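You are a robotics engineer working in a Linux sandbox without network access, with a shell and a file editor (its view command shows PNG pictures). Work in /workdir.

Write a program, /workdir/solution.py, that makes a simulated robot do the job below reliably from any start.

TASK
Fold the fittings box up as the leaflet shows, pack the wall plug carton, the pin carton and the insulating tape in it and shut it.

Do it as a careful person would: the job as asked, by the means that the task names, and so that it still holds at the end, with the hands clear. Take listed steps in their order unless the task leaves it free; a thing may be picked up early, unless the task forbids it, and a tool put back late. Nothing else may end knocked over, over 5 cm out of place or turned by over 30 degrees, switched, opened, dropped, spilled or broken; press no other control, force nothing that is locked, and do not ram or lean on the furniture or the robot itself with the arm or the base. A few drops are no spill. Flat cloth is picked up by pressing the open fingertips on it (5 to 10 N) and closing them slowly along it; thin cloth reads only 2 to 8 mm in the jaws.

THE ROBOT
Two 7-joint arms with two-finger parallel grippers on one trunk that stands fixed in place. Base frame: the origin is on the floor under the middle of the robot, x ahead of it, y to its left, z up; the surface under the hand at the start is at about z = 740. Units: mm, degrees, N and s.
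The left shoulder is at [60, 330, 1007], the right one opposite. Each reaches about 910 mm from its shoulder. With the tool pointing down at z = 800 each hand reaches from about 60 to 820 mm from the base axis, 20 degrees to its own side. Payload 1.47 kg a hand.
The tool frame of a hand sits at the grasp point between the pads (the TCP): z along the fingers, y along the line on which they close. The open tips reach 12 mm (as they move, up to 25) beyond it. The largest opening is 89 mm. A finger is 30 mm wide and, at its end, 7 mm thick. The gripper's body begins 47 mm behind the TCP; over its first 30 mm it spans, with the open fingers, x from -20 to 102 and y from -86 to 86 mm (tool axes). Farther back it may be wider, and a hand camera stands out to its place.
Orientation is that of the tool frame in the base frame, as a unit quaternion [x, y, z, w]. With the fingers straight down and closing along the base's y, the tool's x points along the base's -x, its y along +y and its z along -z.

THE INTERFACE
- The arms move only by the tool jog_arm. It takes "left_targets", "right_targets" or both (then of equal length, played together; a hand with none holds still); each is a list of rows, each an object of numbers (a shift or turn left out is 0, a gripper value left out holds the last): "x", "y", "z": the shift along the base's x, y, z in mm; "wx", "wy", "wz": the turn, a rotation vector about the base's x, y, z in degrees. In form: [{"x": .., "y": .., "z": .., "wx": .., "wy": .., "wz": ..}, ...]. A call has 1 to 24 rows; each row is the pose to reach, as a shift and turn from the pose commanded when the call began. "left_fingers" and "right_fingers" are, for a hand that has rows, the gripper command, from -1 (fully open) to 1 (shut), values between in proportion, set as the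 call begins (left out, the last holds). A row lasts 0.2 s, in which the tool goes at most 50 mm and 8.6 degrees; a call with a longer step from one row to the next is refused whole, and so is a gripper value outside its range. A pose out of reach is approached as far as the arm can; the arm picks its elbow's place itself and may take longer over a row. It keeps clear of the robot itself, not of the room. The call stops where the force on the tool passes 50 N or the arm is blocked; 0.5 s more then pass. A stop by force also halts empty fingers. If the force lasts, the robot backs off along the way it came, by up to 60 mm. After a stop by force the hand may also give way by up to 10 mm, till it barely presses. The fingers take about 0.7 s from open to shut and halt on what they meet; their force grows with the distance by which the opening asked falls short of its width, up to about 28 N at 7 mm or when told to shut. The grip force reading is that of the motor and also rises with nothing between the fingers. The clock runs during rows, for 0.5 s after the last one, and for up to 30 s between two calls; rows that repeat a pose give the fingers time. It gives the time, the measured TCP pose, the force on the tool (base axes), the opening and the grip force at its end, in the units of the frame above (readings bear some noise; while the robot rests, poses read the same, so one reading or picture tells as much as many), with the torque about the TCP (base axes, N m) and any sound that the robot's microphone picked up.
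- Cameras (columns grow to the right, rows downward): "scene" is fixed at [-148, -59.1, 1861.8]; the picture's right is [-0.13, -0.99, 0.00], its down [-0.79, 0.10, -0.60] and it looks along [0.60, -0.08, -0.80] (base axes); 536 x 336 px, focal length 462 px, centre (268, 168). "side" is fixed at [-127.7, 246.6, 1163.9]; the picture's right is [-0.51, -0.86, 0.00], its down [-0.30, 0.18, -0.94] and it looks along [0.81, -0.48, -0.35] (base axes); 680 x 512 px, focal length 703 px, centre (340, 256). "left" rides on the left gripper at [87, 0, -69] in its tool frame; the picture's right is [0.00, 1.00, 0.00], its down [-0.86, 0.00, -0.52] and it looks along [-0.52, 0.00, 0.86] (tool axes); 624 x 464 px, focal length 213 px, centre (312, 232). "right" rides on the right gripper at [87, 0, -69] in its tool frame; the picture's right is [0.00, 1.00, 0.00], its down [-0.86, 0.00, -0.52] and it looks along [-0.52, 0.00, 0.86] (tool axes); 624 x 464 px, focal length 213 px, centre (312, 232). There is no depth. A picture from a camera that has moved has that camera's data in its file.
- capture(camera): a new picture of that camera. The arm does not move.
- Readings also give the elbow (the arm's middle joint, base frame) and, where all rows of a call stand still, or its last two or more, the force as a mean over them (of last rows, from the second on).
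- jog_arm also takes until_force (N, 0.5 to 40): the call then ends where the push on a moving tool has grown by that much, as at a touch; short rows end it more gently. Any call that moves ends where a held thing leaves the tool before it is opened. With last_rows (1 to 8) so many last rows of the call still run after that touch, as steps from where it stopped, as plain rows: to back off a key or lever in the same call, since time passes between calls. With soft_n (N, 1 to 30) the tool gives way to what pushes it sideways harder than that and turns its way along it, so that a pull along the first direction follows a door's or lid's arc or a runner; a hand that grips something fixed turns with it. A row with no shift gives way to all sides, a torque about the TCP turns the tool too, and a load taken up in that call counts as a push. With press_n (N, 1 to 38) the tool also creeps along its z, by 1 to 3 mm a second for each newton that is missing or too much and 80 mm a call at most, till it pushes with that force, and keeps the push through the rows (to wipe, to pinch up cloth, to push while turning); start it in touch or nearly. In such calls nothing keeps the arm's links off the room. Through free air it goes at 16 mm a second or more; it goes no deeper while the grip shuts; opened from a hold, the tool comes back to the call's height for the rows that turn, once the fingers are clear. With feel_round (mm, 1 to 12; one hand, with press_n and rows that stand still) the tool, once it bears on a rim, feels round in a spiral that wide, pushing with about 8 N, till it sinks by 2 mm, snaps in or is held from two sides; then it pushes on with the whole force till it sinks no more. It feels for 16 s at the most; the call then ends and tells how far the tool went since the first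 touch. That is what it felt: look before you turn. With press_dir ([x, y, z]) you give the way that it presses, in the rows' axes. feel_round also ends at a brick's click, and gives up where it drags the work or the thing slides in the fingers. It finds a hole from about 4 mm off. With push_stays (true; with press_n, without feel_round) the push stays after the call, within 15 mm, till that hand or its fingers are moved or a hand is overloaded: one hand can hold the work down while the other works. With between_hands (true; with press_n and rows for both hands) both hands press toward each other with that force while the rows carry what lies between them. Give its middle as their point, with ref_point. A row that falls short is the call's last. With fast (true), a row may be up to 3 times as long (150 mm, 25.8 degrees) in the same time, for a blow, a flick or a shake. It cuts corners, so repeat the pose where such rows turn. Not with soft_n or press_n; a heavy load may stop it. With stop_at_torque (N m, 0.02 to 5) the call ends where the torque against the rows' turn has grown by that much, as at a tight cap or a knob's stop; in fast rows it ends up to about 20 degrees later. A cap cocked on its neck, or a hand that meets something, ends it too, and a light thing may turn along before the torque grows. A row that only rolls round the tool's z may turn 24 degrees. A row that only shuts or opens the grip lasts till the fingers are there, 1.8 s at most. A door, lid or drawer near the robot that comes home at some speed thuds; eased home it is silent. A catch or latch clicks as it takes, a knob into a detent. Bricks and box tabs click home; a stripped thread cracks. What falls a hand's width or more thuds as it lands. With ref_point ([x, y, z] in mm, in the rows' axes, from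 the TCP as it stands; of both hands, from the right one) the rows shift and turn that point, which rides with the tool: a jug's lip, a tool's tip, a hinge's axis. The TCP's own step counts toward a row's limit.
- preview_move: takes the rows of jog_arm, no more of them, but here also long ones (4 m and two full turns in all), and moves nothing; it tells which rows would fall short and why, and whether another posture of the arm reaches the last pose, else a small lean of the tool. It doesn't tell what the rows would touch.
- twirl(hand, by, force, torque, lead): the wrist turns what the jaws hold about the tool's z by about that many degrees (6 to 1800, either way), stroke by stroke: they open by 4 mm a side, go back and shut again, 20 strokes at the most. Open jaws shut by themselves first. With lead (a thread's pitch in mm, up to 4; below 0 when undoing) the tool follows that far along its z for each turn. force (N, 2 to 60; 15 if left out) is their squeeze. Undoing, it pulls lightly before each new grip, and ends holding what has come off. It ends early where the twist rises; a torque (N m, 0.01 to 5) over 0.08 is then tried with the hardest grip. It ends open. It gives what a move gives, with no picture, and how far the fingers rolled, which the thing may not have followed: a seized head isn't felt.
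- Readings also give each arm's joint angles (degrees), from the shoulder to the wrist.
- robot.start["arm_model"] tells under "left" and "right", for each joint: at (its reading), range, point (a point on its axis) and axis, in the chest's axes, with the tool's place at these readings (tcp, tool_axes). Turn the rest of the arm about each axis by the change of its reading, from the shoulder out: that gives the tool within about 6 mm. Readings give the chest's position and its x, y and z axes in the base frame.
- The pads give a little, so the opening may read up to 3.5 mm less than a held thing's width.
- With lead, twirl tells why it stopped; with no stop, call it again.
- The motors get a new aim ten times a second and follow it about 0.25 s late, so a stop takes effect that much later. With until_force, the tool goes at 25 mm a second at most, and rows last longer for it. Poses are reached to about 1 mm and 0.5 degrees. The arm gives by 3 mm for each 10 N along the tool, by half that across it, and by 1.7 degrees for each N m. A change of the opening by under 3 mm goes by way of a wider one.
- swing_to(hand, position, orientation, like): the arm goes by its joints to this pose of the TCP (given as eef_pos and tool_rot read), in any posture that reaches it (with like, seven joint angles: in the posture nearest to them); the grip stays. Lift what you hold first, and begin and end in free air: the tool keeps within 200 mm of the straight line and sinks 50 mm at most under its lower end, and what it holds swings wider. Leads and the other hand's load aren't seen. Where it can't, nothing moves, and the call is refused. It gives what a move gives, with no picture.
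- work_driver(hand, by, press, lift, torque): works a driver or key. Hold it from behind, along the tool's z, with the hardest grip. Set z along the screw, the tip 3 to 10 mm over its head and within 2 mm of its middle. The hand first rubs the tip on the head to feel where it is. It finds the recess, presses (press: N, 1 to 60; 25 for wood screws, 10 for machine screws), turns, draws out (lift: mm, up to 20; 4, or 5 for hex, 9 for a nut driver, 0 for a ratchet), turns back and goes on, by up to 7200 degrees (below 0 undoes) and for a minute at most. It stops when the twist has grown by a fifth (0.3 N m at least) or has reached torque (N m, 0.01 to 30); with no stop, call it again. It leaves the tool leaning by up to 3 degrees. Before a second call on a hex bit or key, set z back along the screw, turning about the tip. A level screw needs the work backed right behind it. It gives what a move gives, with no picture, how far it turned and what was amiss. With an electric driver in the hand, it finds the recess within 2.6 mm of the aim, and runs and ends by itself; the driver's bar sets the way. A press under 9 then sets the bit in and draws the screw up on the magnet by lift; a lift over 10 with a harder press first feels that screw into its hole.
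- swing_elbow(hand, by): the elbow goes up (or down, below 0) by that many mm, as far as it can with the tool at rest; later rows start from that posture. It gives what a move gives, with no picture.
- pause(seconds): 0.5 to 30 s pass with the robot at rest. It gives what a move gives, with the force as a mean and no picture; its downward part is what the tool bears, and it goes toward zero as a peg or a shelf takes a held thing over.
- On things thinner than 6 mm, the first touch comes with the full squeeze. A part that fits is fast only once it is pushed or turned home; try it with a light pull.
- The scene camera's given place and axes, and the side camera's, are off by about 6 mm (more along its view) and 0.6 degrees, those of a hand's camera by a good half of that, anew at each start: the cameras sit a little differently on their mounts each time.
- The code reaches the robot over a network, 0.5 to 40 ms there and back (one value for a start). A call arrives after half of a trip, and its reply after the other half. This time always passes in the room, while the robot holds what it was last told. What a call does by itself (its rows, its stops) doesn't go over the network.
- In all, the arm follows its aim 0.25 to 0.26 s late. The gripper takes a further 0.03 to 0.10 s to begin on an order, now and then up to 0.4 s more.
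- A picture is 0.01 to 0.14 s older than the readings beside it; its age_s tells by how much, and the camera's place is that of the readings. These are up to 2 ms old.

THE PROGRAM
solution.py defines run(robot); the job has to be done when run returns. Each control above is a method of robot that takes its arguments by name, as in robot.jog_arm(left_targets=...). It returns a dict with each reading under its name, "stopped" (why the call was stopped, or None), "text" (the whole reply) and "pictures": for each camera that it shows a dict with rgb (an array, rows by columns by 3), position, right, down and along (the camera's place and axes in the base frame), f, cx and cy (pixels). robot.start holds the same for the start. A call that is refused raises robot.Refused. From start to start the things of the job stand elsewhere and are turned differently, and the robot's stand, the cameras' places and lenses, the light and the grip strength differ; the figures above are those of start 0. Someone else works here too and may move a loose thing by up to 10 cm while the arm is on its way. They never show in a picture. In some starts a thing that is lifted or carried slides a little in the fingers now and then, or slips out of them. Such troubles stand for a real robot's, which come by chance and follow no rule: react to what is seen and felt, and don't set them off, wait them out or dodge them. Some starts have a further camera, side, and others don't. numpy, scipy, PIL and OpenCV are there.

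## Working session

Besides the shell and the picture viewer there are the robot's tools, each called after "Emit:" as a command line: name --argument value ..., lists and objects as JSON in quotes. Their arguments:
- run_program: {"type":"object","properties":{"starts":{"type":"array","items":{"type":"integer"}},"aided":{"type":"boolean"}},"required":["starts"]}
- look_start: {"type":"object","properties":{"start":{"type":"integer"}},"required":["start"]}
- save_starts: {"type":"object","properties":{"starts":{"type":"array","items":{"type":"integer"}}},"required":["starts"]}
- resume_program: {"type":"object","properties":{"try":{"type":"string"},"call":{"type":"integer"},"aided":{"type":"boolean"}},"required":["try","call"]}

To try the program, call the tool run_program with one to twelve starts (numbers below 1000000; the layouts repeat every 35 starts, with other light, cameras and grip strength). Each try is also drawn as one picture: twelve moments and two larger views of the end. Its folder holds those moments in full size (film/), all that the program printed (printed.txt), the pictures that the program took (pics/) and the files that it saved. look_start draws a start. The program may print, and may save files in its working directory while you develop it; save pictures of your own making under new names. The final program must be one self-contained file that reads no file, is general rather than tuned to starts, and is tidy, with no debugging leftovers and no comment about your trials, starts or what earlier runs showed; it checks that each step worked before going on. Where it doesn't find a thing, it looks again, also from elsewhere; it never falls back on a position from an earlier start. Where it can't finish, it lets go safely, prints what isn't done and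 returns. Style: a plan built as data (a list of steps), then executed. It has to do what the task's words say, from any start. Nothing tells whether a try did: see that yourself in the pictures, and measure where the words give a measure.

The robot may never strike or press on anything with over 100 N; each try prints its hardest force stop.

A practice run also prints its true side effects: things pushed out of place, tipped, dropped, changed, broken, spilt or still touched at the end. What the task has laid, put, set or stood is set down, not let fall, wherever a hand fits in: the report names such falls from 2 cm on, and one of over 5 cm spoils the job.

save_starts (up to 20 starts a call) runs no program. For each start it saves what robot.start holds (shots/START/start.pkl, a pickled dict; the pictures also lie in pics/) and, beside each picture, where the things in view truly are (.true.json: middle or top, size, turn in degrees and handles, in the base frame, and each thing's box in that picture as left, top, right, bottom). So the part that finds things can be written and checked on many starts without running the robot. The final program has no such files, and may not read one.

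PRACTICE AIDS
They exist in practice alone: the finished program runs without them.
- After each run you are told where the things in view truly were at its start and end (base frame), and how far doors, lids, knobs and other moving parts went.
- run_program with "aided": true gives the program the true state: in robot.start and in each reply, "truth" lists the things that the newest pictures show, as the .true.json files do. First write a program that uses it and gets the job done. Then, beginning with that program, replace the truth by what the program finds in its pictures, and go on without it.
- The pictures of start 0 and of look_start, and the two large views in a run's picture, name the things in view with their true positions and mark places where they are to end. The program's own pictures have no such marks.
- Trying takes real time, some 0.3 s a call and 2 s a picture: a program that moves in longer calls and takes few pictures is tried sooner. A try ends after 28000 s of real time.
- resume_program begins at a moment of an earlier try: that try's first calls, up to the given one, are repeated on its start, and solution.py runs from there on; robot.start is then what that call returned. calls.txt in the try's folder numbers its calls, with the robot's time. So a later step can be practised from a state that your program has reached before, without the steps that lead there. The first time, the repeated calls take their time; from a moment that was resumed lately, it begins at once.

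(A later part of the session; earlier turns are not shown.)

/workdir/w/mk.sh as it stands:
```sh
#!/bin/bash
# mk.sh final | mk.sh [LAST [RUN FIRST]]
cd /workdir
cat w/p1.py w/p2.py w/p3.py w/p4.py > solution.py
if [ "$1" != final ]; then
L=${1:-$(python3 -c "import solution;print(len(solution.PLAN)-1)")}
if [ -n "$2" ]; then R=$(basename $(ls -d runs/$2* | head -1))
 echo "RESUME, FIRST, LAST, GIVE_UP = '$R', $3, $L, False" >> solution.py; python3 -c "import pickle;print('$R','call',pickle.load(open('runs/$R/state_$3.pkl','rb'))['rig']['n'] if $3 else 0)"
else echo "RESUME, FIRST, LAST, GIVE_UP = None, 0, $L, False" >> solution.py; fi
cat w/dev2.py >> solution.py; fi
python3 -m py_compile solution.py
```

View /workdir/runs/082_start3163/film.png

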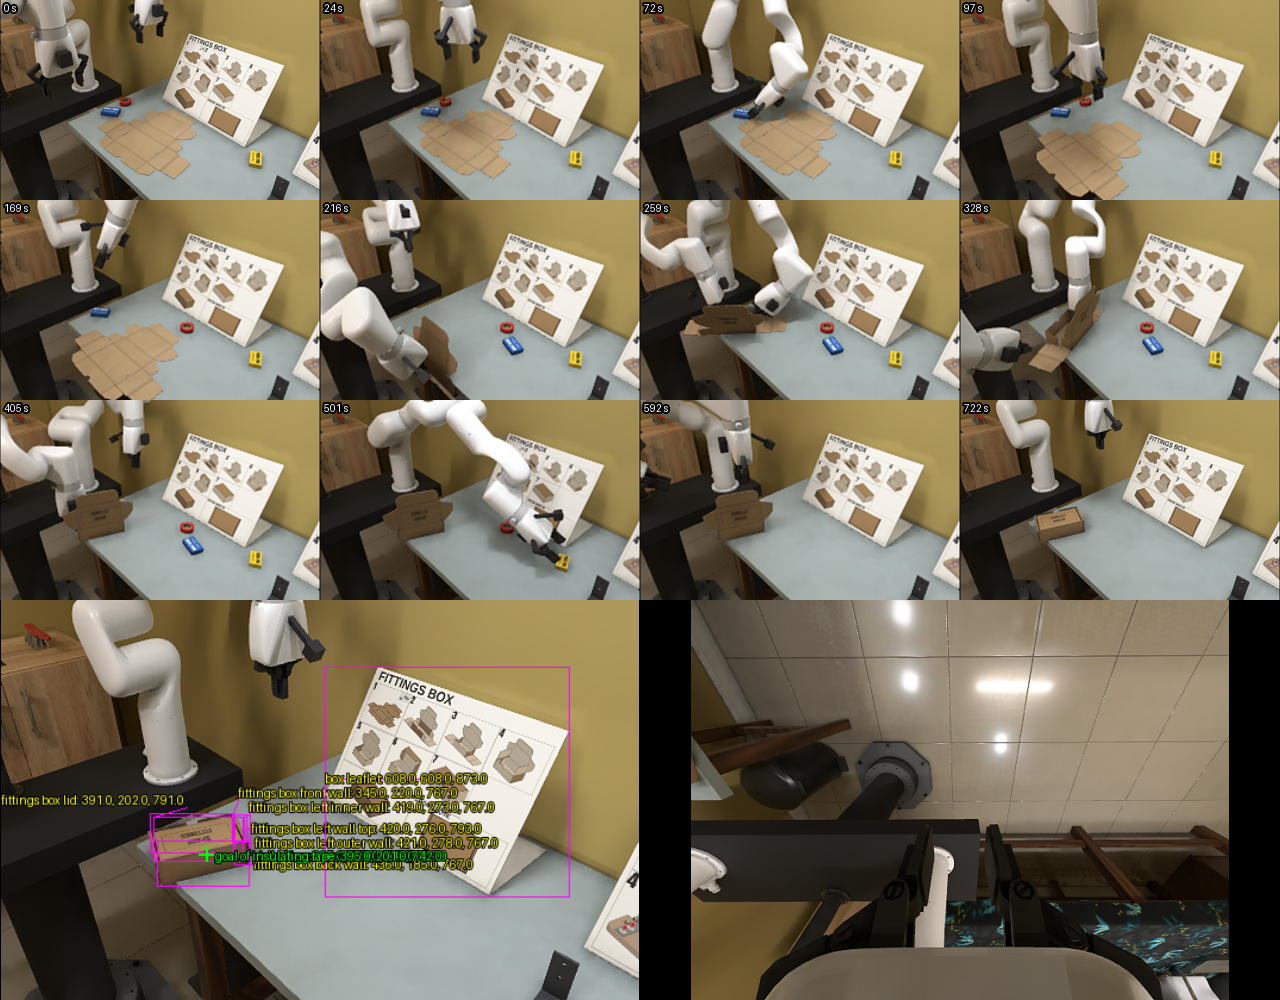

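```bash
cd /workdir; cat w/p3.py; w/mk.sh final; python3 -m pyflakes solution.py 2>&1 | head; awk 'length>150' solution.py | wc -l
```

```text
# ---------------------------------------------------------------- the box and the things

def mirrored(half):
    return half + [(-u, v) for u, v in half[::-1]]


def blank_panels():
    """Each panel's parent, a point of its crease, the crease's direction and the outline.

    The box's axes are u along its length (to its right), v toward the lid and z up.
    """
    panels = {
        'floor': (None, None, None, mirrored([(80.9, -48.6), (80.9, 48.3)])),
        'front': ('floor', (0, -48.6), -X, mirrored([(78.4, -48.6), (78.4, -100), (10, -100), (7, -93), (1, -90)])),
        'back': ('floor', (0, 48.3), X, mirrored([(78.4, 48.3), (78.4, 100.5)])),
        'lid': ('back', (0, 100.5), X, mirrored([(72.5, 100.5), (72.5, 194.9)])),
        'tuck': ('lid', (0, 194.9), X, mirrored([(68, 194.9), (67.5, 222), (65, 231.5), (58.5, 238.5), (49, 241)])),
    }
    for side, sign in SIDE.items():
        for name, parent, outline in (
                ('front ear', 'front', [(78.4, -51), (118, -51), (122, -56), (122, -83), (101, -98), (78.4, -98.5)]),
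                ('back ear', 'back', [(78.4, 51), (118, 51), (122, 56), (122, 83), (101, 98), (78.4, 98.5)]),
                ('outer', 'floor', [(80.9, -49), (132.8, -49), (132.8, 49), (80.9, 49)]),
                ('ridge', side + ' outer', [(132.8, -46.5), (137.7, -46.5), (137.7, 46.5), (132.8, 46.5)]),
                ('inner', side + ' ridge', [(137.7, -46.5), (187, -43.5), (187, 43.5), (137.7, 46.5)]),
                ('wing', 'lid', [(72.5, 103), (85, 107), (97, 116), (108, 129), (116, 145), (116, 177), (72.5, 193)])):
            panels[f'{side} {name}'] = (parent, (sign * outline[0][0], 0), -sign * Y, [(sign * u, v) for u, v in outline])
    return panels


def rim_of(outline):
    """Points all round an outline, and the outward direction at each."""
    corners = np.c_[outline, np.ones(len(outline))]
    rim = []
    for a, b in zip(corners, np.roll(corners, -1, 0)):
        out, count = unit(np.cross(b - a, Z)), math.ceil(np.linalg.norm(b - a) / 6)
        rim += [(a + (b - a) * (k + 0.5) / count, out * np.sign(out @ (a - corners.mean(0)))) for k in range(count)]
    return np.array(rim).transpose(1, 0, 2)


PANELS = blank_panels()
RIMS = {name: rim_of(panel[3]) for name, panel in PANELS.items()}
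CREASES = list(PANELS)[1:]


class Box:
    """Where the box stands, and the angle of each crease."""

    def __init__(self, pose, folds=None):
        self.pose, self.folds = pose, dict.fromkeys(CREASES, 0.0) | (folds or {})

    def rims(self):
        """Each panel's rim points and outward directions, in the box's axes."""
        poses = {}
        for name, (parent, point, axis, _) in PANELS.items():
            poses[name] = poses[parent] * about(vec(*point, 1), axis, self.folds[name]) if parent else Pose()
        return [(poses[name](points), out @ poses[name].R.T) for name, (points, out) in RIMS.items()]


def shifted(pose, x, y, yaw):
    return flat(pose.p[0] + x, pose.p[1] + y, pose.yaw + yaw, pose.p[2])


class Thing:
    """Something to pack: a carton, or a roll if it is as long as it is wide."""

    def __init__(self, size, colour, slot):
        self.size, self.colour, self.slot = size, colour, vec(*slot)
        self.round = size[0] == size[1]
        outline = [cos_sin(a) for a in range(0, 360, 15)] if self.round else itertools.product((-1, 1), repeat=2)
        self.corners = np.array([(x / 2, y / 2, z) for x, y in outline for z in (0, 1)]) * size
        self.radius = np.linalg.norm(self.corners[0, :2])

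    def solid(self, place):
        return place, self.corners.min(0), self.corners.max(0)


LEAFLET = 420       # the leaflet's width
THINGS = {
    'wall plug carton': Thing((70, 44, 18), lambda red, blue: np.minimum((blue - red) / 0.28, blue / 0.15), (-29, 5, 2)),
    'pin carton': Thing((60, 36, 17), lambda red, blue: (blue + 1.6 * red) / -0.32, (31, 6, 2)),
    'insulating tape': Thing((52, 52, 17), lambda red, blue: np.minimum(red / 0.3, (red + 1.6 * blue) / 0.2), (-22, 10, 20)),
}


# ---------------------------------------------------------------- seeing

def sample(image, pixels):
    """An image's values at some pixels; nan outside it."""
    flat_pixels = pixels.reshape(-1, pixels.shape[-2], 2).astype(np.float32)
    values = cv2.remap(image.astype(np.float32), flat_pixels, None, cv2.INTER_LINEAR, borderValue=math.nan)
    return values.reshape(pixels.shape[:-1])


def steepest(profiles, spacing):
    """Where each profile falls most, from its middle, and by how much; near falls count for more."""
    fall = profiles[:, :-4] - profiles[:, 4:]
    at = (np.arange(fall.shape[1]) - (fall.shape[1] - 1) / 2) * spacing
    best = np.nan_to_num(fall * (1 - 0.4 * np.abs(at) / at[-1])).argmax(1)
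    near = np.abs(at - at[best, None]) <= 3 * spacing
    height = np.nan_to_num(fall[np.arange(len(fall)), best])
    weight = np.clip(np.nan_to_num(fall) - 0.5 * height[:, None], 0, None) * near + 1e-9
    return weight @ at / weight.sum(1), np.where(np.isnan(np.where(near, fall, 0)).any(1), 0, height)


class View:
    """A hand camera's picture as colours relative to the table's; nan where an arm is in the way."""

    def __init__(self, hand, picture, bulk, offsets, tints):
        self.hand, self.offsets, self.f = hand, offsets, picture['f']
        self.mount = Pose(picture['position'], np.column_stack([picture[k] for k in ('right', 'down', 'along')]))
        self.centre = vec(picture['cx'], picture['cy']) - 0.5
        light = np.log(cv2.GaussianBlur(np.ascontiguousarray(picture['rgb']), (0, 0), 0.8).astype(np.float32) + 4)
        colours = np.dstack([light[..., 0] - light[..., 1], light[..., 2] - light[..., 1], light[..., 1]])
        self.glare = light.max(2) > math.log(244)
        hidden = self.covered(bulk, *colours.shape[:2])
        if hand not in tints:
            tints[hand] = self.table_tint(colours[~hidden][::7])
        colours[hidden] = np.nan
        self.red, self.blue, self.light = (colours - tints[hand]).transpose(2, 0, 1)
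        self.warmth = self.red - self.blue + 0.15 * np.clip(self.light, -0.8, 0.3)
        self.bare = np.where(hidden, np.nan, (np.abs(self.warmth) < 0.085) & (self.light > -0.8))
        hue = self.red + self.blue + 0.2 * np.clip(-0.5 - self.light, 0, 0.6)      # shaded card looks yellower
        plain = np.clip((0.3 - np.abs(hue)) / 0.1, 0, 1) * np.clip((self.light + 1.9) / 0.4, 0, 1)
        self.card = np.clip(self.warmth / 0.45, 0, 1) * plain
        self.evidence = np.nan_to_num(np.where(self.warmth > 0.33, plain, -1.0 * (self.warmth > -0.2)))[::2, ::2]

    def covered(self, bulk, height, width):
        pixels = grid(np.arange(1.5, height, 4), np.arange(1.5, width, 4))[..., ::-1]
        rays = np.dstack([(pixels - self.centre) / self.f, np.ones(pixels.shape[:2])])
        middles = self.mount.inv()(bulk[:, :3])
        clear = np.sum(middles ** 2, 1) - bulk[:, 3] ** 2
        hit = (rays / np.linalg.norm(rays, axis=2, keepdims=True) @ middles[clear > 0].T > np.sqrt(clear[clear > 0])).any(2)
        hit |= rays[..., 1] > 0.68
        return cv2.resize(hit.astype(np.uint8), (width, height), interpolation=cv2.INTER_NEAREST) > 0

    @staticmethod
    def table_tint(colours):
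        """The table is the least red of the large, lit surfaces."""
        lit = colours[(colours[:, 2] > np.median(colours[:, 2]) - 0.5) & (colours[:, 1] - colours[:, 0] < 0.6)]
        tint = np.median(lit[lit[:, 0] < np.percentile(lit[:, 0], 10)], 0)
        for _ in range(4):
            tint = np.median(lit[np.linalg.norm(lit[:, :2] - tint[:2], axis=1) < 0.07], 0)
        return tint

    def camera(self):
        offset = self.offsets[self.hand]
        return self.mount * Pose(offset[:3], cv2.Rodrigues(np.radians(offset[3:]))[0])

    def project(self, points):
        """Pixels and depths; what lies behind the camera lands outside the picture."""
        local = self.camera().inv()(points)
        depth = local[..., 2:]
        return np.where(depth > 12, self.centre + self.f * local[..., :2] / np.maximum(depth, 12), -9999), depth[..., 0]

    def at_height(self, pixel, z):
        camera = self.camera()
        ray = camera.R @ np.r_[(pixel - self.centre) / self.f, 1]
        return camera.p + ray * (z - camera.p[2]) / min(ray[2], -1e-3)

    def silhouette(self, pose, rims, scale=1.0):
        mask = np.zeros([math.ceil(n * scale) for n in self.card.shape], np.uint8)
        pixels, depth = self.project(pose(np.vstack([points for points, _ in rims])))
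        cuts = np.cumsum([len(points) for points, _ in rims])[:-1]
        for outline, ahead in zip(np.split(np.int32(pixels * scale * 8), cuts), np.split(depth > 12, cuts)):
            if ahead.sum() > 2:
                cv2.fillPoly(mask, [outline[ahead]], 1, shift=3)
        return mask

    def support(self, pose, rims):
        """How much card, less how much else, shows where the box would be."""
        return float(self.evidence[self.silhouette(pose, rims, 0.5) > 0].sum())

    def edges(self, box, reach):
        """For the rim points on the box's outline: their numbers, normals, the edges seen and how surely."""
        rims = box.rims()
        points, out = (np.vstack(part) for part in zip(*rims))
        pixels, depth = self.project(box.pose(points))
        onward = self.project(box.pose(points + np.vstack([np.roll(p, -1, 0) - np.roll(p, 1, 0) for p, _ in rims]) / 50))[0] - pixels
        normals = onward[:, ::-1] * (1, -1) / (np.linalg.norm(onward, axis=1, keepdims=True) + 1e-9)
        outward = np.sum(normals * (self.project(box.pose(points + out))[0] - pixels), 1, keepdims=True)
        normals *= np.sign(outward)
        across = sample(self.silhouette(box.pose, rims), pixels[:, None] + normals[:, None] * vec(-2.5, 2.5, 5)[:, None])
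        index = np.flatnonzero((across[:, 0] > 0.5) & (across[:, 1:].sum(1) < 0.5) & (np.abs(outward[:, 0]) * depth > 0.15 * self.f))
        index = index[~np.isnan(sample(self.card, pixels[None])[0, index])]
        if len(index) == 0:
            return index, normals[index], pixels[index], depth[index]
        profiles = sample(self.card, pixels[index, None] + normals[index, None] * np.arange(-reach - 2, reach + 2.1, 0.75)[:, None])
        shift, fall = steepest(profiles, 0.75)
        sureness = np.clip((fall - 0.2) / 0.3, 0, 1) / np.hypot(0.6, 0.8 * self.f / depth[index])
        return index, normals[index], pixels[index] + normals[index] * shift[:, None], sureness

    def rim_seen(self, box, name):
        """How much more edge than plain surface shows along a panel's rim, where no other rim runs."""
        rims = {key: self.project(box.pose(points)) for key, (points, _) in zip(PANELS, box.rims())}
        pixels = rims.pop(name)[0]
        taken = np.zeros(self.light.shape, np.uint8)
        for key, (outline, depth) in rims.items():
            if np.sum(depth > 12) > 2 and PANELS[key][0] != name:
                cv2.polylines(taken, [np.int32(outline[depth > 12])], True, 1, 7)
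        onward = np.roll(pixels, -1, 0) - np.roll(pixels, 1, 0)
        normals = onward[:, ::-1] * (1, -1) / (np.linalg.norm(onward, axis=1, keepdims=True) + 1e-9)
        across = pixels[:, None] + normals[:, None] * np.arange(-3, 3.1)[:, None]
        contrast = sum(np.abs(profile[:, 3:] - profile[:, :-3]) for profile in (sample(self.light, across), sample(self.warmth, across))).max(1)
        return np.nansum((np.clip(contrast / 0.25, 0, 1) - 0.55)[sample(taken, pixels[None])[0] == 0])

    def patches(self, thing):
        """The convex outlines of the patches of a thing's colour: drawn tightly, loosely, and with glare counted in."""
        likeness = np.nan_to_num(thing.colour(self.red, self.blue)) * (self.light > -2)
        foreign = np.any([other.colour(self.red, self.blue) > 1 for other in THINGS.values() if other is not thing], 0)
        for mask, share in ((likeness > 1, 0.08), (likeness > 0.4, 0.08), ((likeness > 0.4) | self.glare, 0.02)):
            mask = cv2.morphologyEx(np.uint8(mask), cv2.MORPH_CLOSE, np.ones((5, 5)))
            for contour in cv2.findContours(mask, cv2.RETR_EXTERNAL, cv2.CHAIN_APPROX_NONE)[0]:
                x, y, width, height = cv2.boundingRect(contour)
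                frame = np.s_[y:y + height, x:x + width]
                if np.mean(likeness[frame] > 1) > share + 0.3 * np.mean(foreign[frame]):
                    yield cv2.convexHull(contour)[:, 0]

    def thing(self, thing, z, where):
        """How badly a thing whose foot is at height z is seen, and its pose; `where` vets places."""
        blind = cv2.dilate(np.uint8(np.isnan(self.light)), np.ones((5, 5)), borderValue=1)
        ways = np.array([cos_sin(a) for a in range(0, 360, 10)]).T
        found = []
        for hull in self.patches(thing):
            middle = self.at_height(hull.mean(0), z + thing.size[2] / 2)
            scale = self.project(middle)[1] / self.f
            extremes = hull[(hull @ ways).argmax(0)]
            free = blind[extremes[:, 1], extremes[:, 0]] == 0
            if not 0.2 < cv2.contourArea(hull) * scale ** 2 / thing.size[0] / thing.size[1] < 3 or free.mean() < 0.6 or not where(middle):
                continue

            def misfit(x):
                corners = self.project(flat(*x, z)(thing.corners))[0]
                return ((corners @ ways).max(0) - (hull @ ways).max(0) - 1)[free] * scale

            fit = min((least_squares(misfit, [*middle[:2], yaw], loss='soft_l1', max_nfev=15) for yaw in (10, 55, 100, 145)),
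                      key=lambda fit: fit.cost)
            error = np.abs(fit.fun).mean()
            if error < 2.5 + scale:
                found.append((error + 2 * scale + 8 * (1 - free.mean()), flat(*fit.x, z)))
        return min(found, key=lambda pair: pair[0], default=(math.inf, None))

    def shift_of(self, thing, place, way):
        """How far along a way a thing between the fingers is at least from its place, to judge by both its ends."""
        column, row = self.project(place(0, 0, thing.size[2]))[0]
        hulls = [hull for hull in self.patches(thing) if hull[:, 0].min() < column < hull[:, 0].max()
                 and hull[:, 1].max() > row - 50 and cv2.contourArea(hull) > 700]
        if not hulls:
            return 0.0
        shifts = np.arange(-50, 50.1)
        rows = self.project(place(thing.corners) + shifts[:, None, None] * way)[0][..., 1]
        misses = [end(rows, 1) - np.median([end(hull[:, 1]) for hull in hulls]) for end in (np.min, np.max)]
        return np.median([0, *shifts[np.abs(misses).argmin(1)]])


class Eyes:
    """Finds the box, the things and the table in the hand cameras' pictures."""

    def __init__(self, rig):
        self.rig, self.tints = rig, {}
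        self.offsets = {hand: np.zeros(6) for hand in HANDS}    # each camera's true place on its mount

    def view(self, hand, picture=None):
        return View(hand, picture or self.rig.picture(hand), self.rig.bulk(), self.offsets, self.tints)

    def fit(self, views, box, spread, calibrate=False, fixed=False):
        """Fits the box's outline to the edges seen. Returns the box and the share of its outline found."""
        hands = sorted({view.hand for view in views}) if calibrate else []
        prior = np.r_[0, 0, 0, list(box.folds.values()), np.zeros(6 * len(hands))]
        slack = np.r_[[0.1] * 3 if fixed else (20, 20, 8), [spread.get(name, spread['others']) for name in CREASES], [3, 3, 5, 0.4, 0.4, 0.4] * len(hands)]

        def model(x):
            self.offsets.update(zip(hands, x[3 + len(CREASES):].reshape(-1, 6)))
            return Box(shifted(box.pose, *x[:3]), dict(zip(CREASES, x[3:])))

        def misses(x):
            guess = model(x)
            points = guess.pose(np.vstack([points for points, _ in guess.rims()]))
            return np.concatenate([np.sum((view.project(points[index])[0] - seen) * normals, 1) * sureness
                                   for view, (index, normals, seen, sureness) in zip(views, edges)])

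        x = prior.astype(float)
        for reach in (12, 12, 9, 6, 4.5, 3, 3):
            edges = [view.edges(model(x), reach) for view in views]
            miss = misses(x)
            J = np.column_stack([(misses(x + step) - miss) / 0.01 for step in 0.01 * np.eye(len(x))])
            change = np.zeros(len(x))
            for _ in range(6):
                weight = 0.25 / (1 + ((miss + J @ change) * 3 / reach) ** 2)
                change = -np.linalg.solve(J.T * weight @ J + np.diag(slack ** -2), J.T * weight @ miss + (x - prior) / slack ** 2)
            x = x + change
        good = (np.abs(misses(x)) < 1.5) & (np.concatenate([e[3] for e in edges]) > 0)
        return model(x), good.sum() / max(len(good), 40)

    @staticmethod
    def search(views, box, span, turns):
        """The pose near the box's own in which it would cover most of the card that is seen."""
        rims = box.rims()

        def support(pose):
            return sum(view.support(pose, rims) for view in views)

        shifts = np.arange(-span, span + 1, 30)
        starts = sorted((shifted(box.pose, *move) for move in itertools.product(shifts, shifts, turns)), key=support)[-4:]
        for step in (20, 20, 12, 12, 7, 4):
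            moves = list(itertools.product((0, -step, step), (0, -step, step), (0, -step / 2, step / 2)))
            starts = [max((shifted(pose, *move) for move in moves), key=support) for pose in starts]
        return Box(max(starts, key=support), box.folds)

    @staticmethod
    def folded(views, box, name):
        """Whether a panel looks folded square, rather than standing farther open."""
        def clearest(angles):
            return max(sum(view.rim_seen(Box(box.pose, box.folds | {name: angle}), name) for view in views) for angle in angles)

        return clearest(range(85, 111, 5)) + 2 > clearest(range(0, 71, 5))

    @staticmethod
    def fullest(view, box, guesses):
        """The support for the best of some guesses at the box's creases, and the box so folded."""
        boxes = [Box(box.pose, box.folds | guess) for guess in guesses]
        return max(((view.support(box.pose, box.rims()), box) for box in boxes), key=lambda pair: pair[0])

    @staticmethod
    def from_above(views, points, layer):
        """The mean over the views of one of their layers, at points of the table's plane."""
        values = []
        for view in views:
            pixels, depth = view.project(points)
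            values.append(np.where(depth < 900, sample(layer(view), pixels), np.nan))
        return np.nansum(values, 0) / np.maximum(np.isfinite(values).sum(0), 1)

    def blank(self, views):
        """The flat blank, wherever it lies in the pictures, or None."""
        points = grid(np.arange(200, 1000, 8.0), np.arange(-700, 700, 8.0), [TOP])[:, :, 0]
        card = self.from_above(views, points, lambda view: 0 * view.card + (view.card > 0.8) * (view.light > -0.7))
        bare = self.from_above(views, points, lambda view: view.bare)
        middle = points[np.unravel_index((cv2.blur(card, (25, 25)) * (cv2.blur(bare, (61, 61)) > 0.1)).argmax(), card.shape)]
        guess = self.search(views, Box(flat(*middle[:2], 0, TOP)), 60, range(0, 360, 20))
        box, found = self.fit(views, guess, {'others': 0.5})
        return box if found > 0.35 else None

    def table(self, views, blank):
        """A frame on the table's edge that the blank faces, at its left end: t along it, d away from it."""
        points = blank(grid(np.arange(-800, 800, 5.0), np.arange(-500, 700, 5.0), [0])[:, :, 0])
        bare = cv2.morphologyEx(np.uint8(self.from_above(views, points, lambda view: view.bare) > 0.45), cv2.MORPH_OPEN, np.ones((5, 5)))
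        points = points[bare > 0]

        def sharpest_rise(frame, axis):
            counts, at = np.histogram(frame.inv()(points)[:, axis], np.arange(-800, 30, 5.0))
            rise = np.convolve(counts, [1] * 4 + [-1] * 4, 'valid')
            return rise.max(), at[rise.argmax() + 4]

        frame = max((shifted(blank, 0, 0, turn) for turn in range(-50, 51)), key=lambda frame: sharpest_rise(frame, 1)[0] + sharpest_rise(frame, 0)[0])
        frame = frame * flat(sharpest_rise(frame, 0)[1], sharpest_rise(frame, 1)[1], 0)
        over = [view for view in views if frame.inv()(view.mount.p)[1] > 0] or views
        t = np.arange(30, 800, 8.0)
        for reach in (20, 10):
            points = frame(grid(t, np.arange(-reach, reach + 0.1, 1.5), [0])[:, :, 0])
            marks = []
            for view in over:
                pixels, depth = view.project(points)
                d, fall = steepest(sample(np.clip(view.warmth, 0, 0.2), pixels), 1.5)
                marks.append(np.c_[t, d, fall * 3000 / np.maximum(depth[:, 0], 250) * (fall > 0.04) * (depth[:, 0] < 600)])
            place, d, weight = np.vstack(marks).T
            offset, slope = least_squares(lambda x: (x[0] + x[1] * place / 1000 - d) * weight, [0, 0], loss='cauchy').x
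            frame = frame * flat(0, offset, math.degrees(slope / 1000))
        return frame

    def stand(self, views, table, blank):
        """The t of the leaflet's left end and the d of its foot. If it doesn't show, all behind the blank counts as taken."""
        behind = table.inv()(blank(0, 241, 0))[1]
        points = grid(np.arange(0, 700, 5.0), np.arange(behind - 20, behind + 160, 5.0), [0])[:, :, 0]
        white = self.from_above(views, table(points), lambda view: np.where(
            np.isnan(view.light), np.nan, (np.abs(view.warmth - 0.2) < 0.11) & (view.light > -0.25)))
        white = cv2.morphologyEx(np.uint8(white > 0.55), cv2.MORPH_OPEN, np.ones((5, 2)))
        rise = np.convolve(white.sum(0).astype(float), [1] * 3 + [-1] * 3, 'valid')
        if rise.max() < 60:
            return vec(10, behind + 40)
        row = rise.argmax() + 3
        bare = self.from_above(views, table(points), lambda view: view.bare * ~view.glare)
        cover = np.convolve((white - bare)[:, row:row + 5].sum(1), np.ones(LEAFLET // 5), 'valid')
        return points[np.argmax(cover > cover.max() - 3), row, :2]

    @staticmethod
    def thing(views, thing, z, where):
        return min((view.thing(thing, z, where) for view in views), key=lambda pair: pair[0])[1]
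python3.13: No module named pyflakes
3
```

```bash
cd /workdir; python3 - <<'EOF'
import ast,re
s=open('solution.py').read(); t=ast.parse(s)
names=[n.name for n in ast.walk(t) if isinstance(n,(ast.FunctionDef,ast.ClassDef))]+[x.id for n in t.body if isinstance(n,ast.Assign) for g in n.targets for x in ast.walk(g) if isinstance(x,ast.Name)]
print([n for n in set(names) if len(re.findall(r'\b'+n+r'\b',s))<2 and not n.startswith('__')])
print(re.findall(r'open\(|pickle|truth|import .*',s))
EOF
cp solution.py w/final_083.py; md5sum solution.py
```

```text
[]
['import itertools', 'import math', 'import dataclass', 'import cv2', 'import numpy as np', 'import least_squares', 'import cKDTree', 'import Rotation']
2c2d9f169d14fe0d75c3a993e91b1ed4  solution.py
```

Emit:
run_program --starts '[3500,3503,3506,3509,3513,3516,3520,3523,3526,3529,3531,3534]'

```text
start 3500: the program ran to its end; ended at 634 s after 344 calls; force stops 0; side effects: none; picture: runs/083_start3500/film.png
truly, at the start (base frame, mm): fittings box middle [592.0, -220.0, 741.0], turned -60.0 degrees; wall plug carton middle [484.0, 125.0, 749.0], turned -57.0 degrees; fittings box inside top [595.0, -218.0, 742.0], turned -60.0 degrees; pin carton middle [808.0, -272.0, 748.0], turned 60.0 degrees; insulating tape middle [455.0, 21.0, 748.0], turned 78.0 degrees; fittings box left inner wall middle [511.0, -79.0, 741.0], turned to -0.0 degrees (shut 90.0, open 0.0); fittings box left wall top middle [524.0, -102.0, 741.0], turned to -0.0 degrees (shut 90.0, open 0.0); fittings box left outer wall middle [538.0, -127.0, 741.0], turned to -0.0 degrees (shut 90.0, open 0.0); fittings box left back ear middle [605.0, -97.0, 741.0], turned to 0.0 degrees (shut 90.0, open 0.0); fittings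 box left front ear middle [479.0, -170.0, 741.0], turned to -0.0 degrees (shut 90.0, open 0.0); fittings box left lid wing middle [675.0, -66.0, 741.0], turned to 0.0 degrees (shut 90.0, open 0.0); fittings box front wall middle [528.0, -257.0, 741.0], turned to 0.0 degrees (shut 90.0, open 0.0); box leaflet middle [800.0, 60.0, 873.0], turned -47.0 degrees; fittings box right front ear middle [578.0, -342.0, 741.0], turned to -0.0 degrees (shut 90.0, open 0.0); fittings box back wall middle [656.0, -183.0, 741.0], turned to -0.0 degrees (shut 90.0, open 0.0); fittings box lid middle [720.0, -146.0, 741.0], turned to -0.0 degrees (shut 90.0, open 0.0)
truly, at the end (base frame, mm): fittings box middle [443.0, -108.0, 741.0], turned -71.0 degrees; wall plug carton middle [437.0, -79.0, 751.0], turned -162.0 degrees; fittings box inside top [447.0, -107.0, 742.0], turned -71.0 degrees; pin carton middle [458.0, -135.0, 750.0], turned 20.0 degrees; insulating tape middle [443.0, -86.0, 768.0], turned -140.0 degrees; fittings box right wall top middle [469.0, -182.0, 793.0], turned to 94.3 degrees (shut 90.0, open 0.0); fittings box right front ear middle [442.0, -192.0, 766.0], turned to 89.4 degrees (shut 90.0, open 0.0); fittings box right outer wall middle [470.0, -185.0, 767.0], turned to 89.5 degrees (shut 90.0, open 0.0); fittings box right lid wing middle [466.0, -175.0, 772.0], turned to 97.3 degrees (shut 90.0, open 0.0); fittings box right inner wall middle [468.0, -180.0, 767.0], turned to 84.9 degrees (shut 90.0, open 0.0); fittings box right back ear middle [495.0, -173.0, 765.0], turned to 89.4 degrees (shut 90.0, open 0.0); fittings box front wall middle [396.0, -125.0, 767.0], turned to 87.2 degrees (shut 90.0, open 0.0); fittings box lid middle [443.0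, -108.0, 791.0], turned to 91.0 degrees (shut 90.0, open 0.0); fittings box tuck flap middle [399.0, -124.0, 766.0], turned to 88.5 degrees (shut 90.0, open 0.0); fittings box back wall middle [488.0, -92.0, 767.0], turned to 91.5 degrees (shut 90.0, open 0.0); fittings box left wall top middle [417.0, -34.0, 793.0], turned to 92.5 degrees (shut 90.0, open 0.0)
truly, parts that move: fittings box left inner wall turns from 90 (shut) to 0 (open) degrees: -0 at the start, -0 to 107.5 on the way, 86.7 at the end; fittings box left wall top turns from 90 (shut) to 0 (open) degrees: -0 at the start, -0 to 102.7 on the way, 92.5 at the end; fittings box left outer wall turns from 90 (shut) to 0 (open) degrees: -0 at the start, -0 to 90.6 on the way, 89.5 at the end; fittings box left back ear turns from 90 (shut) to 0 (open) degrees: 0 at the start, 0 to 162.3 on the way, 89.4 at the end; fittings box left front ear turns from 90 (shut) to 0 (open) degrees: -0 at the start, -0 to 162.6 on the way, 89.4 at the end; fittings box left lid wing turns from 90 (shut) to 0 (open) degrees: 0 at the start, -0.7 to 166.9 on the way, 96.5 at the end; fittings box front wall turns from 90 (shut) to 0 (open) degrees: 0 at the start, -0.6 to 89.8 on the way, 87.2 at the end; fittings box right front ear turns from 90 (shut) to 0 (open) degrees: -0 at the start, -0 to 163 on the way, 89.4 at the end
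The box is folded, packed and shut.

start 3503: the program ran to its end; ended at 563 s after 312 calls; force stops 0; side effects: none; picture: runs/083_start3503/film.png
truly, at the start (base frame, mm): fittings box middle [617.0, 18.0, 741.0], turned -77.0 degrees; wall plug carton middle [774.0, 318.0, 749.0], turned -96.0 degrees; fittings box inside top [621.0, 19.0, 742.0], turned -77.0 degrees; pin carton middle [713.0, -204.0, 748.0], turned -21.0 degrees; insulating tape middle [625.0, 261.0, 748.0], turned -72.0 degrees; fittings box left inner wall middle [581.0, 177.0, 741.0], turned to -0.0 degrees (shut 90.0, open 0.0); fittings box left wall top middle [587.0, 150.0, 741.0], turned to -0.0 degrees (shut 90.0, open 0.0); fittings box left front ear middle [524.0, 99.0, 741.0], turned to -0.0 degrees (shut 90.0, open 0.0); fittings box right front ear middle [568.0, -95.0, 741.0], turned to -0.0 degrees (shut 90.0, open 0.0); fittings box left outer wall middle [593.0, 122.0, 741.0], turned to -0.0 degrees (shut 90.0, open 0.0); wide washer middle [560.0, -303.0, 759.0], turned 0.0 degrees; fittings box front wall middle [545.0, 2.0, 741.0], turned to 0.0 degrees (shut 90.0, open 0.0); fittings box right outer wall middle [641.0, -86.0, 741.0], turned to -0.0 degrees (shut 90.0, open 0.0); fittings box right wall top middle [647.0, -114.0, 741.0], turned to -0.0 degrees (shut 90.0, open 0.0); fittings box right inner wall middle [653.0, -141.0, 741.0], turned to -0.0 degrees (shut 90.0, open 0.0); fittings box left back ear middle [666.0, 131.0, 741.0], turned to 0.0 degrees (shut 90.0, open 0.0)
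truly, at the end (base frame, mm): fittings box middle [561.0, -7.0, 741.0], turned -88.0 degrees; wall plug carton middle [564.0, 22.0, 751.0], turned -177.0 degrees; fittings box inside top [565.0, -7.0, 742.0], turned -88.0 degrees; pin carton middle [564.0, -40.0, 750.0], turned 2.0 degrees; insulating tape middle [569.0, 17.0, 768.0], turned -72.0 degrees; wide washer middle [560.0, -413.0, 759.0], turned 0.0 degrees; wide washer middle [560.0, -358.0, 759.0], turned 0.0 degrees; wide washer middle [560.0, -468.0, 759.0], turned 0.0 degrees; washer holder middle [560.0, -385.0, 751.0], turned -90.0 degrees; wide washer middle [560.0, -303.0, 759.0], turned 0.0 degrees; dome nut middle [560.0, -550.0, 748.0], turned 0.0 degrees; dome nut middle [560.0, -597.0, 748.0], turned 25.0 degrees; dome nut middle [560.0, -644.0, 748.0], turned 50.0 degrees; bedside shelf middle [685.0, -490.0, 756.0], turned -90.0 degrees; dome nut middle [560.0, -691.0, 748.0], turned 75.0 degrees; fittings box right wall top middle [564.0, -86.0, 793.0], turned to 93.3 degrees (shut 90.0, open 0.0)
truly, parts that move: fittings box left inner wall turns from 90 (shut) to 0 (open) degrees: -0 at the start, -0 to 108.2 on the way, 86 at the end; fittings box left wall top turns from 90 (shut) to 0 (open) degrees: -0 at the start, -0 to 102.3 on the way, 93.2 at the end; fittings box left front ear turns from 90 (shut) to 0 (open) degrees: -0 at the start, -0 to 163.3 on the way, 89.4 at the end; fittings box right front ear turns from 90 (shut) to 0 (open) degrees: -0 at the start, -0 to 160.1 on the way, 89.4 at the end; fittings box left outer wall turns from 90 (shut) to 0 (open) degrees: -0 at the start, -0.1 to 90.6 on the way, 89.5 at the end; fittings box front wall turns from 90 (shut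) to 0 (open) degrees: 0 at the start, -0.6 to 89.8 on the way, 87.2 at the end; fittings box right outer wall turns from 90 (shut) to 0 (open) degrees: -0 at the start, -1.4 to 90.6 on the way, 89.5 at the end; fittings box right wall top turns from 90 (shut) to 0 (open) degrees: -0 at the start, -0 to 102.6 on the way, 93.3 at the end
The box is folded, packed and shut.

start 3506: the program ran to its end; ended at 576 s after 315 calls; force stops 0; side effects: none; picture: runs/083_start3506/film.png
truly, at the start (base frame, mm): fittings box middle [572.0, -157.0, 741.0], turned -66.0 degrees; wall plug carton middle [577.0, 173.0, 749.0], turned -72.0 degrees; fittings box inside top [575.0, -155.0, 742.0], turned -66.0 degrees; pin carton middle [837.0, -320.0, 748.0], turned 124.0 degrees; insulating tape middle [447.0, 52.0, 748.0], turned 167.0 degrees; fittings box left inner wall middle [506.0, -8.0, 741.0], turned to -0.0 degrees (shut 90.0, open 0.0); fittings box left wall top middle [517.0, -33.0, 741.0], turned to -0.0 degrees (shut 90.0, open 0.0); fittings box left outer wall middle [528.0, -59.0, 741.0], turned to -0.0 degrees (shut 90.0, open 0.0); fittings box left front ear middle [465.0, -96.0, 741.0], turned to -0.0 degrees (shut 90.0, open 0.0); fittings box left back ear middle [598.0, -37.0, 741.0], turned to 0.0 degrees (shut 90.0, open 0.0); fittings box front wall middle [504.0, -187.0, 741.0], turned to 0.0 degrees (shut 90.0, open 0.0); fittings box right front ear middle [546.0, -277.0, 741.0], turned to -0.0 degrees (shut 90.0, open 0.0); fittings box left lid wing middle [671.0, -13.0, 741.0], turned to 0.0 degrees (shut 90.0, open 0.0); fittings box right outer wall middle [615.0, -255.0, 741.0], turned to -0.0 degrees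 (shut 90.0, open 0.0); fittings box right wall top middle [627.0, -281.0, 741.0], turned to -0.0 degrees (shut 90.0, open 0.0); fittings box back wall middle [640.0, -127.0, 741.0], turned to -0.0 degrees (shut 90.0, open 0.0)
truly, at the end (base frame, mm): fittings box middle [489.0, -74.0, 741.0], turned -75.0 degrees; wall plug carton middle [487.0, -43.0, 751.0], turned -165.0 degrees; fittings box inside top [493.0, -73.0, 742.0], turned -75.0 degrees; pin carton middle [509.0, -101.0, 750.0], turned -164.0 degrees; insulating tape middle [492.0, -50.0, 768.0], turned 133.0 degrees; fittings box right wall top middle [510.0, -150.0, 793.0], turned to 94.3 degrees (shut 90.0, open 0.0); fittings box right front ear middle [481.0, -157.0, 767.0], turned to 89.4 degrees (shut 90.0, open 0.0); fittings box right outer wall middle [510.0, -152.0, 767.0], turned to 89.5 degrees (shut 90.0, open 0.0); fittings box right lid wing middle [507.0, -142.0, 772.0], turned to 95.7 degrees (shut 90.0, open 0.0); fittings box right inner wall middle [509.0, -147.0, 767.0], turned to 84.8 degrees (shut 90.0, open 0.0); fittings box right back ear middle [536.0, -143.0, 765.0], turned to 89.4 degrees (shut 90.0, open 0.0); fittings box front wall middle [441.0, -87.0, 767.0], turned to 86.0 degrees (shut 90.0, open 0.0); fittings box tuck flap middle [444.0, -86.0, 766.0], turned to 88.4 degrees (shut 90.0, open 0.0); fittings box lid middle [489.0, -74.0, 791.0], turned to 91.0 degrees (shut 90.0, open 0.0)
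truly, parts that move: fittings box left inner wall turns from 90 (shut) to 0 (open) degrees: -0 at the start, -0.1 to 107.5 on the way, 84.4 at the end; fittings box left wall top turns from 90 (shut) to 0 (open) degrees: -0 at the start, -0.1 to 102.5 on the way, 94.8 at the end; fittings box left outer wall turns from 90 (shut) to 0 (open) degrees: -0 at the start, -0 to 90.9 on the way, 89.5 at the end; fittings box left front ear turns from 90 (shut) to 0 (open) degrees: -0 at the start, -0 to 164.2 on the way, 89.4 at the end; fittings box left back ear turns from 90 (shut) to 0 (open) degrees: 0 at the start, 0 to 158.9 on the way, 89.4 at the end; fittings box front wall turns from 90 (shut) to 0 (open) degrees: 0 at the start, -0.7 to 89.3 on the way, 86 at the end; fittings box right front ear turns from 90 (shut) to 0 (open) degrees: -0 at the start, -0 to 165.2 on the way, 89.4 at the end; fittings box left lid wing turns from 90 (shut) to 0 (open) degrees: 0 at the start, -0.6 to 165 on the way, 95.4 at the end
The box is folded, packed and shut.

start 3509: the program ran to its end; ended at 533 s after 307 calls; force stops 0; side effects: none; picture: runs/083_start3509/film.png
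truly, at the start (base frame, mm): fittings box middle [527.0, -83.0, 741.0], turned -84.0 degrees; wall plug carton middle [575.0, 154.0, 749.0], turned 127.0 degrees; fittings box inside top [531.0, -82.0, 742.0], turned -84.0 degrees; pin carton middle [837.0, -288.0, 748.0], turned 122.0 degrees; insulating tape middle [513.0, 270.0, 748.0], turned -80.0 degrees; fittings box left inner wall middle [509.0, 79.0, 741.0], turned to -0.0 degrees (shut 90.0, open 0.0); fittings box left wall top middle [512.0, 52.0, 741.0], turned to -0.0 degrees (shut 90.0, open 0.0); fittings box left outer wall middle [515.0, 24.0, 741.0], turned to -0.0 degrees (shut 90.0, open 0.0); fittings box left front ear middle [444.0, 8.0, 741.0], turned to -0.0 degrees (shut 90.0, open 0.0); fittings box left back ear middle [589.0, 24.0, 741.0], turned to 0.0 degrees (shut 90.0, open 0.0); fittings box right front ear middle [466.0, -189.0, 741.0], turned to -0.0 degrees (shut 90.0, open 0.0); fittings box left lid wing middle [665.0, 25.0, 741.0], turned to 0.0 degrees (shut 90.0, open 0.0); fittings box front wall middle [454.0, -91.0, 741.0], turned to 0.0 degrees (shut 90.0, open 0.0); fittings box right outer wall middle [539.0, -189.0, 741.0], turned to -0.0 degrees (shut 90.0, open 0.0); fittings box right wall top middle [542.0, -217.0, 741.0], turned to -0.0 degrees (shut 90.0, open 0.0); fittings box right inner wall middle [545.0, -245.0, 741.0], turned to -0.0 degrees (shut 90.0, open 0.0)
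truly, at the end (base frame, mm): fittings box middle [474.0, -61.0, 741.0], turned -70.0 degrees; wall plug carton middle [469.0, -33.0, 751.0], turned 20.0 degrees; fittings box inside top [478.0, -60.0, 742.0], turned -70.0 degrees; pin carton middle [488.0, -90.0, 750.0], turned -160.0 degrees; insulating tape middle [475.0, -39.0, 768.0], turned -85.0 degrees; fittings box right wall top middle [501.0, -136.0, 793.0], turned to 94.4 degrees (shut 90.0, open 0.0); fittings box right front ear middle [473.0, -145.0, 766.0], turned to 89.4 degrees (shut 90.0, open 0.0); fittings box right outer wall middle [502.0, -138.0, 767.0], turned to 89.5 degrees (shut 90.0, open 0.0); fittings box right lid wing middle [497.0, -128.0, 772.0], turned to 95.9 degrees (shut 90.0, open 0.0); fittings box right inner wall middle [500.0, -133.0, 767.0], turned to 84.8 degrees (shut 90.0, open 0.0); fittings box front wall middle [427.0, -78.0, 767.0], turned to 86.9 degrees (shut 90.0, open 0.0); fittings box tuck flap middle [430.0, -77.0, 766.0], turned to 88.5 degrees (shut 90.0, open 0.0); fittings box lid middle [474.0, -61.0, 791.0], turned to 91.0 degrees (shut 90.0, open 0.0)
truly, parts that move: fittings box left inner wall turns from 90 (shut) to 0 (open) degrees: -0 at the start, -0 to 107.2 on the way, 84.4 at the end; fittings box left wall top turns from 90 (shut) to 0 (open) degrees: -0 at the start, -0 to 102.7 on the way, 94.8 at the end; fittings box left outer wall turns from 90 (shut) to 0 (open) degrees: -0 at the start, -0.4 to 90.6 on the way, 89.5 at the end; fittings box left front ear turns from 90 (shut) to 0 (open) degrees: -0 at the start, -0 to 162.4 on the way, 89.4 at the end; fittings box left back ear turns from 90 (shut) to 0 (open) degrees: 0 at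 the start, 0 to 159.6 on the way, 89.4 at the end; fittings box right front ear turns from 90 (shut) to 0 (open) degrees: -0 at the start, -0 to 165.1 on the way, 89.4 at the end; fittings box left lid wing turns from 90 (shut) to 0 (open) degrees: 0 at the start, -0.7 to 162.3 on the way, 93.8 at the end; fittings box front wall turns from 90 (shut) to 0 (open) degrees: 0 at the start, -0.6 to 89.8 on the way, 86.9 at the end
The box is folded, packed and shut.

start 3513: the program ran to its end; ended at 670 s after 370 calls; force stops 0; side effects: none; picture: runs/083_start3513/film.png
truly, at the start (base frame, mm): fittings box middle [556.0, 262.0, 741.0], turned 5.0 degrees; wall plug carton middle [333.0, 290.0, 750.0], turned 35.0 degrees; fittings box inside top [556.0, 266.0, 742.0], turned 5.0 degrees; pin carton middle [873.0, 481.0, 748.0], turned -61.0 degrees; insulating tape middle [311.0, 380.0, 748.0], turned 34.0 degrees; fittings box left lid wing middle [452.0, 403.0, 741.0], turned to 0.0 degrees (shut 90.0, open 0.0); fittings box tuck flap middle [537.0, 479.0, 741.0], turned to -0.0 degrees (shut 90.0, open 0.0); box leaflet middle [608.0, 608.0, 873.0], turned -1.0 degrees; fittings box lid middle [543.0, 409.0, 741.0], turned to -0.0 degrees (shut 90.0, open 0.0); fittings box left back ear middle [451.0, 326.0, 741.0], turned to 0.0 degrees (shut 90.0, open 0.0); fittings box back wall middle [550.0, 336.0, 741.0], turned to -0.0 degrees (shut 90.0, open 0.0); fittings box right lid wing middle [634.0, 419.0, 741.0], turned to 0.0 degrees (shut 90.0, open 0.0); fittings box left front ear middle [464.0, 181.0, 741.0], turned to -0.0 degrees (shut 90.0, open 0.0); fittings box left outer wall middle [449.0, 253.0, 741.0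], turned to -0.0 degrees (shut 90.0, open 0.0); fittings box left wall top middle [421.0, 250.0, 741.0], turned to -0.0 degrees (shut 90.0, open 0.0); fittings box left inner wall middle [394.0, 248.0, 741.0], turned to -0.0 degrees (shut 90.0, open 0.0)
truly, at the end (base frame, mm): fittings box middle [391.0, 202.0, 741.0], turned -111.0 degrees; wall plug carton middle [406.0, 229.0, 751.0], turned -21.0 degrees; fittings box inside top [395.0, 201.0, 742.0], turned -111.0 degrees; pin carton middle [385.0, 173.0, 750.0], turned -22.0 degrees; insulating tape middle [410.0, 220.0, 768.0], turned 1.0 degrees; fittings box left wall top middle [419.0, 276.0, 793.0], turned to 94.6 degrees (shut 90.0, open 0.0); fittings box left front ear middle [391.0, 286.0, 767.0], turned to 89.4 degrees (shut 90.0, open 0.0); fittings box left lid wing middle [415.0, 269.0, 772.0], turned to 95.6 degrees (shut 90.0, open 0.0); fittings box left outer wall middle [419.0, 278.0, 767.0], turned to 89.5 degrees (shut 90.0, open 0.0); fittings box left inner wall middle [418.0, 273.0, 767.0], turned to 84.5 degrees (shut 90.0, open 0.0); fittings box left back ear middle [444.0, 266.0, 765.0], turned to 89.4 degrees (shut 90.0, open 0.0); fittings box lid middle [391.0, 202.0, 791.0], turned to 91.0 degrees (shut 90.0, open 0.0); fittings box front wall middle [344.0, 220.0, 767.0], turned to 86.2 degrees (shut 90.0, open 0.0); fittings box tuck flap middle [347.0, 219.0, 766.0], turned to 88.4 degrees (shut 90.0, open 0.0); fittings box back wall middle [436.0, 185.0, 767.0], turned to 91.5 degrees (shut 90.0, open 0.0); box leaflet middle [608.0, 608.0, 873.0], turned -1.0 degrees
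truly, parts that move: fittings box left lid wing turns from 90 (shut) to 0 (open) degrees: 0 at the start, -1 to 165.4 on the way, 95.6 at the end; fittings box tuck flap turns from 90 (shut) to 0 (open) degrees: -0 at the start, -0 to 115.7 on the way, 88.4 at the end; fittings box lid turns from 90 (shut) to 0 (open) degrees: -0 at the start, -8.6 to 91 on the way, 91 at the end; fittings box left back ear turns from 90 (shut) to 0 (open) degrees: 0 at the start, 0 to 160.2 on the way, 89.4 at the end; fittings box back wall turns from 90 (shut) to 0 (open) degrees: -0 at the start, -0 to 141.2 on the way, 91.5 at the end; fittings box right lid wing turns from 90 (shut) to 0 (open) degrees: 0 at the start, 0 to 166.9 on the way, 96.6 at the end; fittings box left front ear turns from 90 (shut) to 0 (open) degrees: -0 at the start, -0 to 168 on the way, 89.4 at the end; fittings box left outer wall turns from 90 (shut) to 0 (open) degrees: -0 at the start, -0 to 90.7 on the way, 89.5 at the end
The box is folded, packed and shut.

start 3516: the program ran to its end; ended at 590 s after 323 calls; force stops 0; side effects: none; picture: runs/083_start3516/film.png
truly, at the start (base frame, mm): fittings box middle [519.0, -115.0, 741.0], turned -56.0 degrees; wall plug carton middle [481.0, 120.0, 749.0], turned -86.0 degrees; fittings box inside top [522.0, -112.0, 742.0], turned -56.0 degrees; pin carton middle [897.0, -170.0, 748.0], turned 75.0 degrees; insulating tape middle [524.0, 208.0, 748.0], turned 75.0 degrees; fittings box right front ear middle [515.0, -238.0, 741.0], turned to -0.0 degrees (shut 90.0, open 0.0); fittings box right inner wall middle [611.0, -249.0, 741.0], turned to -0.0 degrees (shut 90.0, open 0.0); fittings box right wall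 top middle [595.0, -227.0, 741.0], turned to -0.0 degrees (shut 90.0, open 0.0); fittings box right outer wall middle [579.0, -203.0, 741.0], turned to -0.0 degrees (shut 90.0, open 0.0); fittings box front wall middle [458.0, -156.0, 741.0], turned to 0.0 degrees (shut 90.0, open 0.0); fittings box right back ear middle [635.0, -156.0, 741.0], turned to 0.0 degrees (shut 90.0, open 0.0); fittings box back wall middle [581.0, -73.0, 741.0], turned to -0.0 degrees (shut 90.0, open 0.0); fittings box right lid wing middle [694.0, -106.0, 741.0], turned to 0.0 degrees (shut 90.0, open 0.0); fittings box left inner wall middle [427.0, 20.0, 741.0], turned to -0.0 degrees (shut 90.0, open 0.0); fittings box left front ear middle [403.0, -74.0, 741.0], turned to -0.0 degrees (shut 90.0, open 0.0); fittings box left wall top middle [443.0, -3.0, 741.0], turned to -0.0 degrees (shut 90.0, open 0.0)
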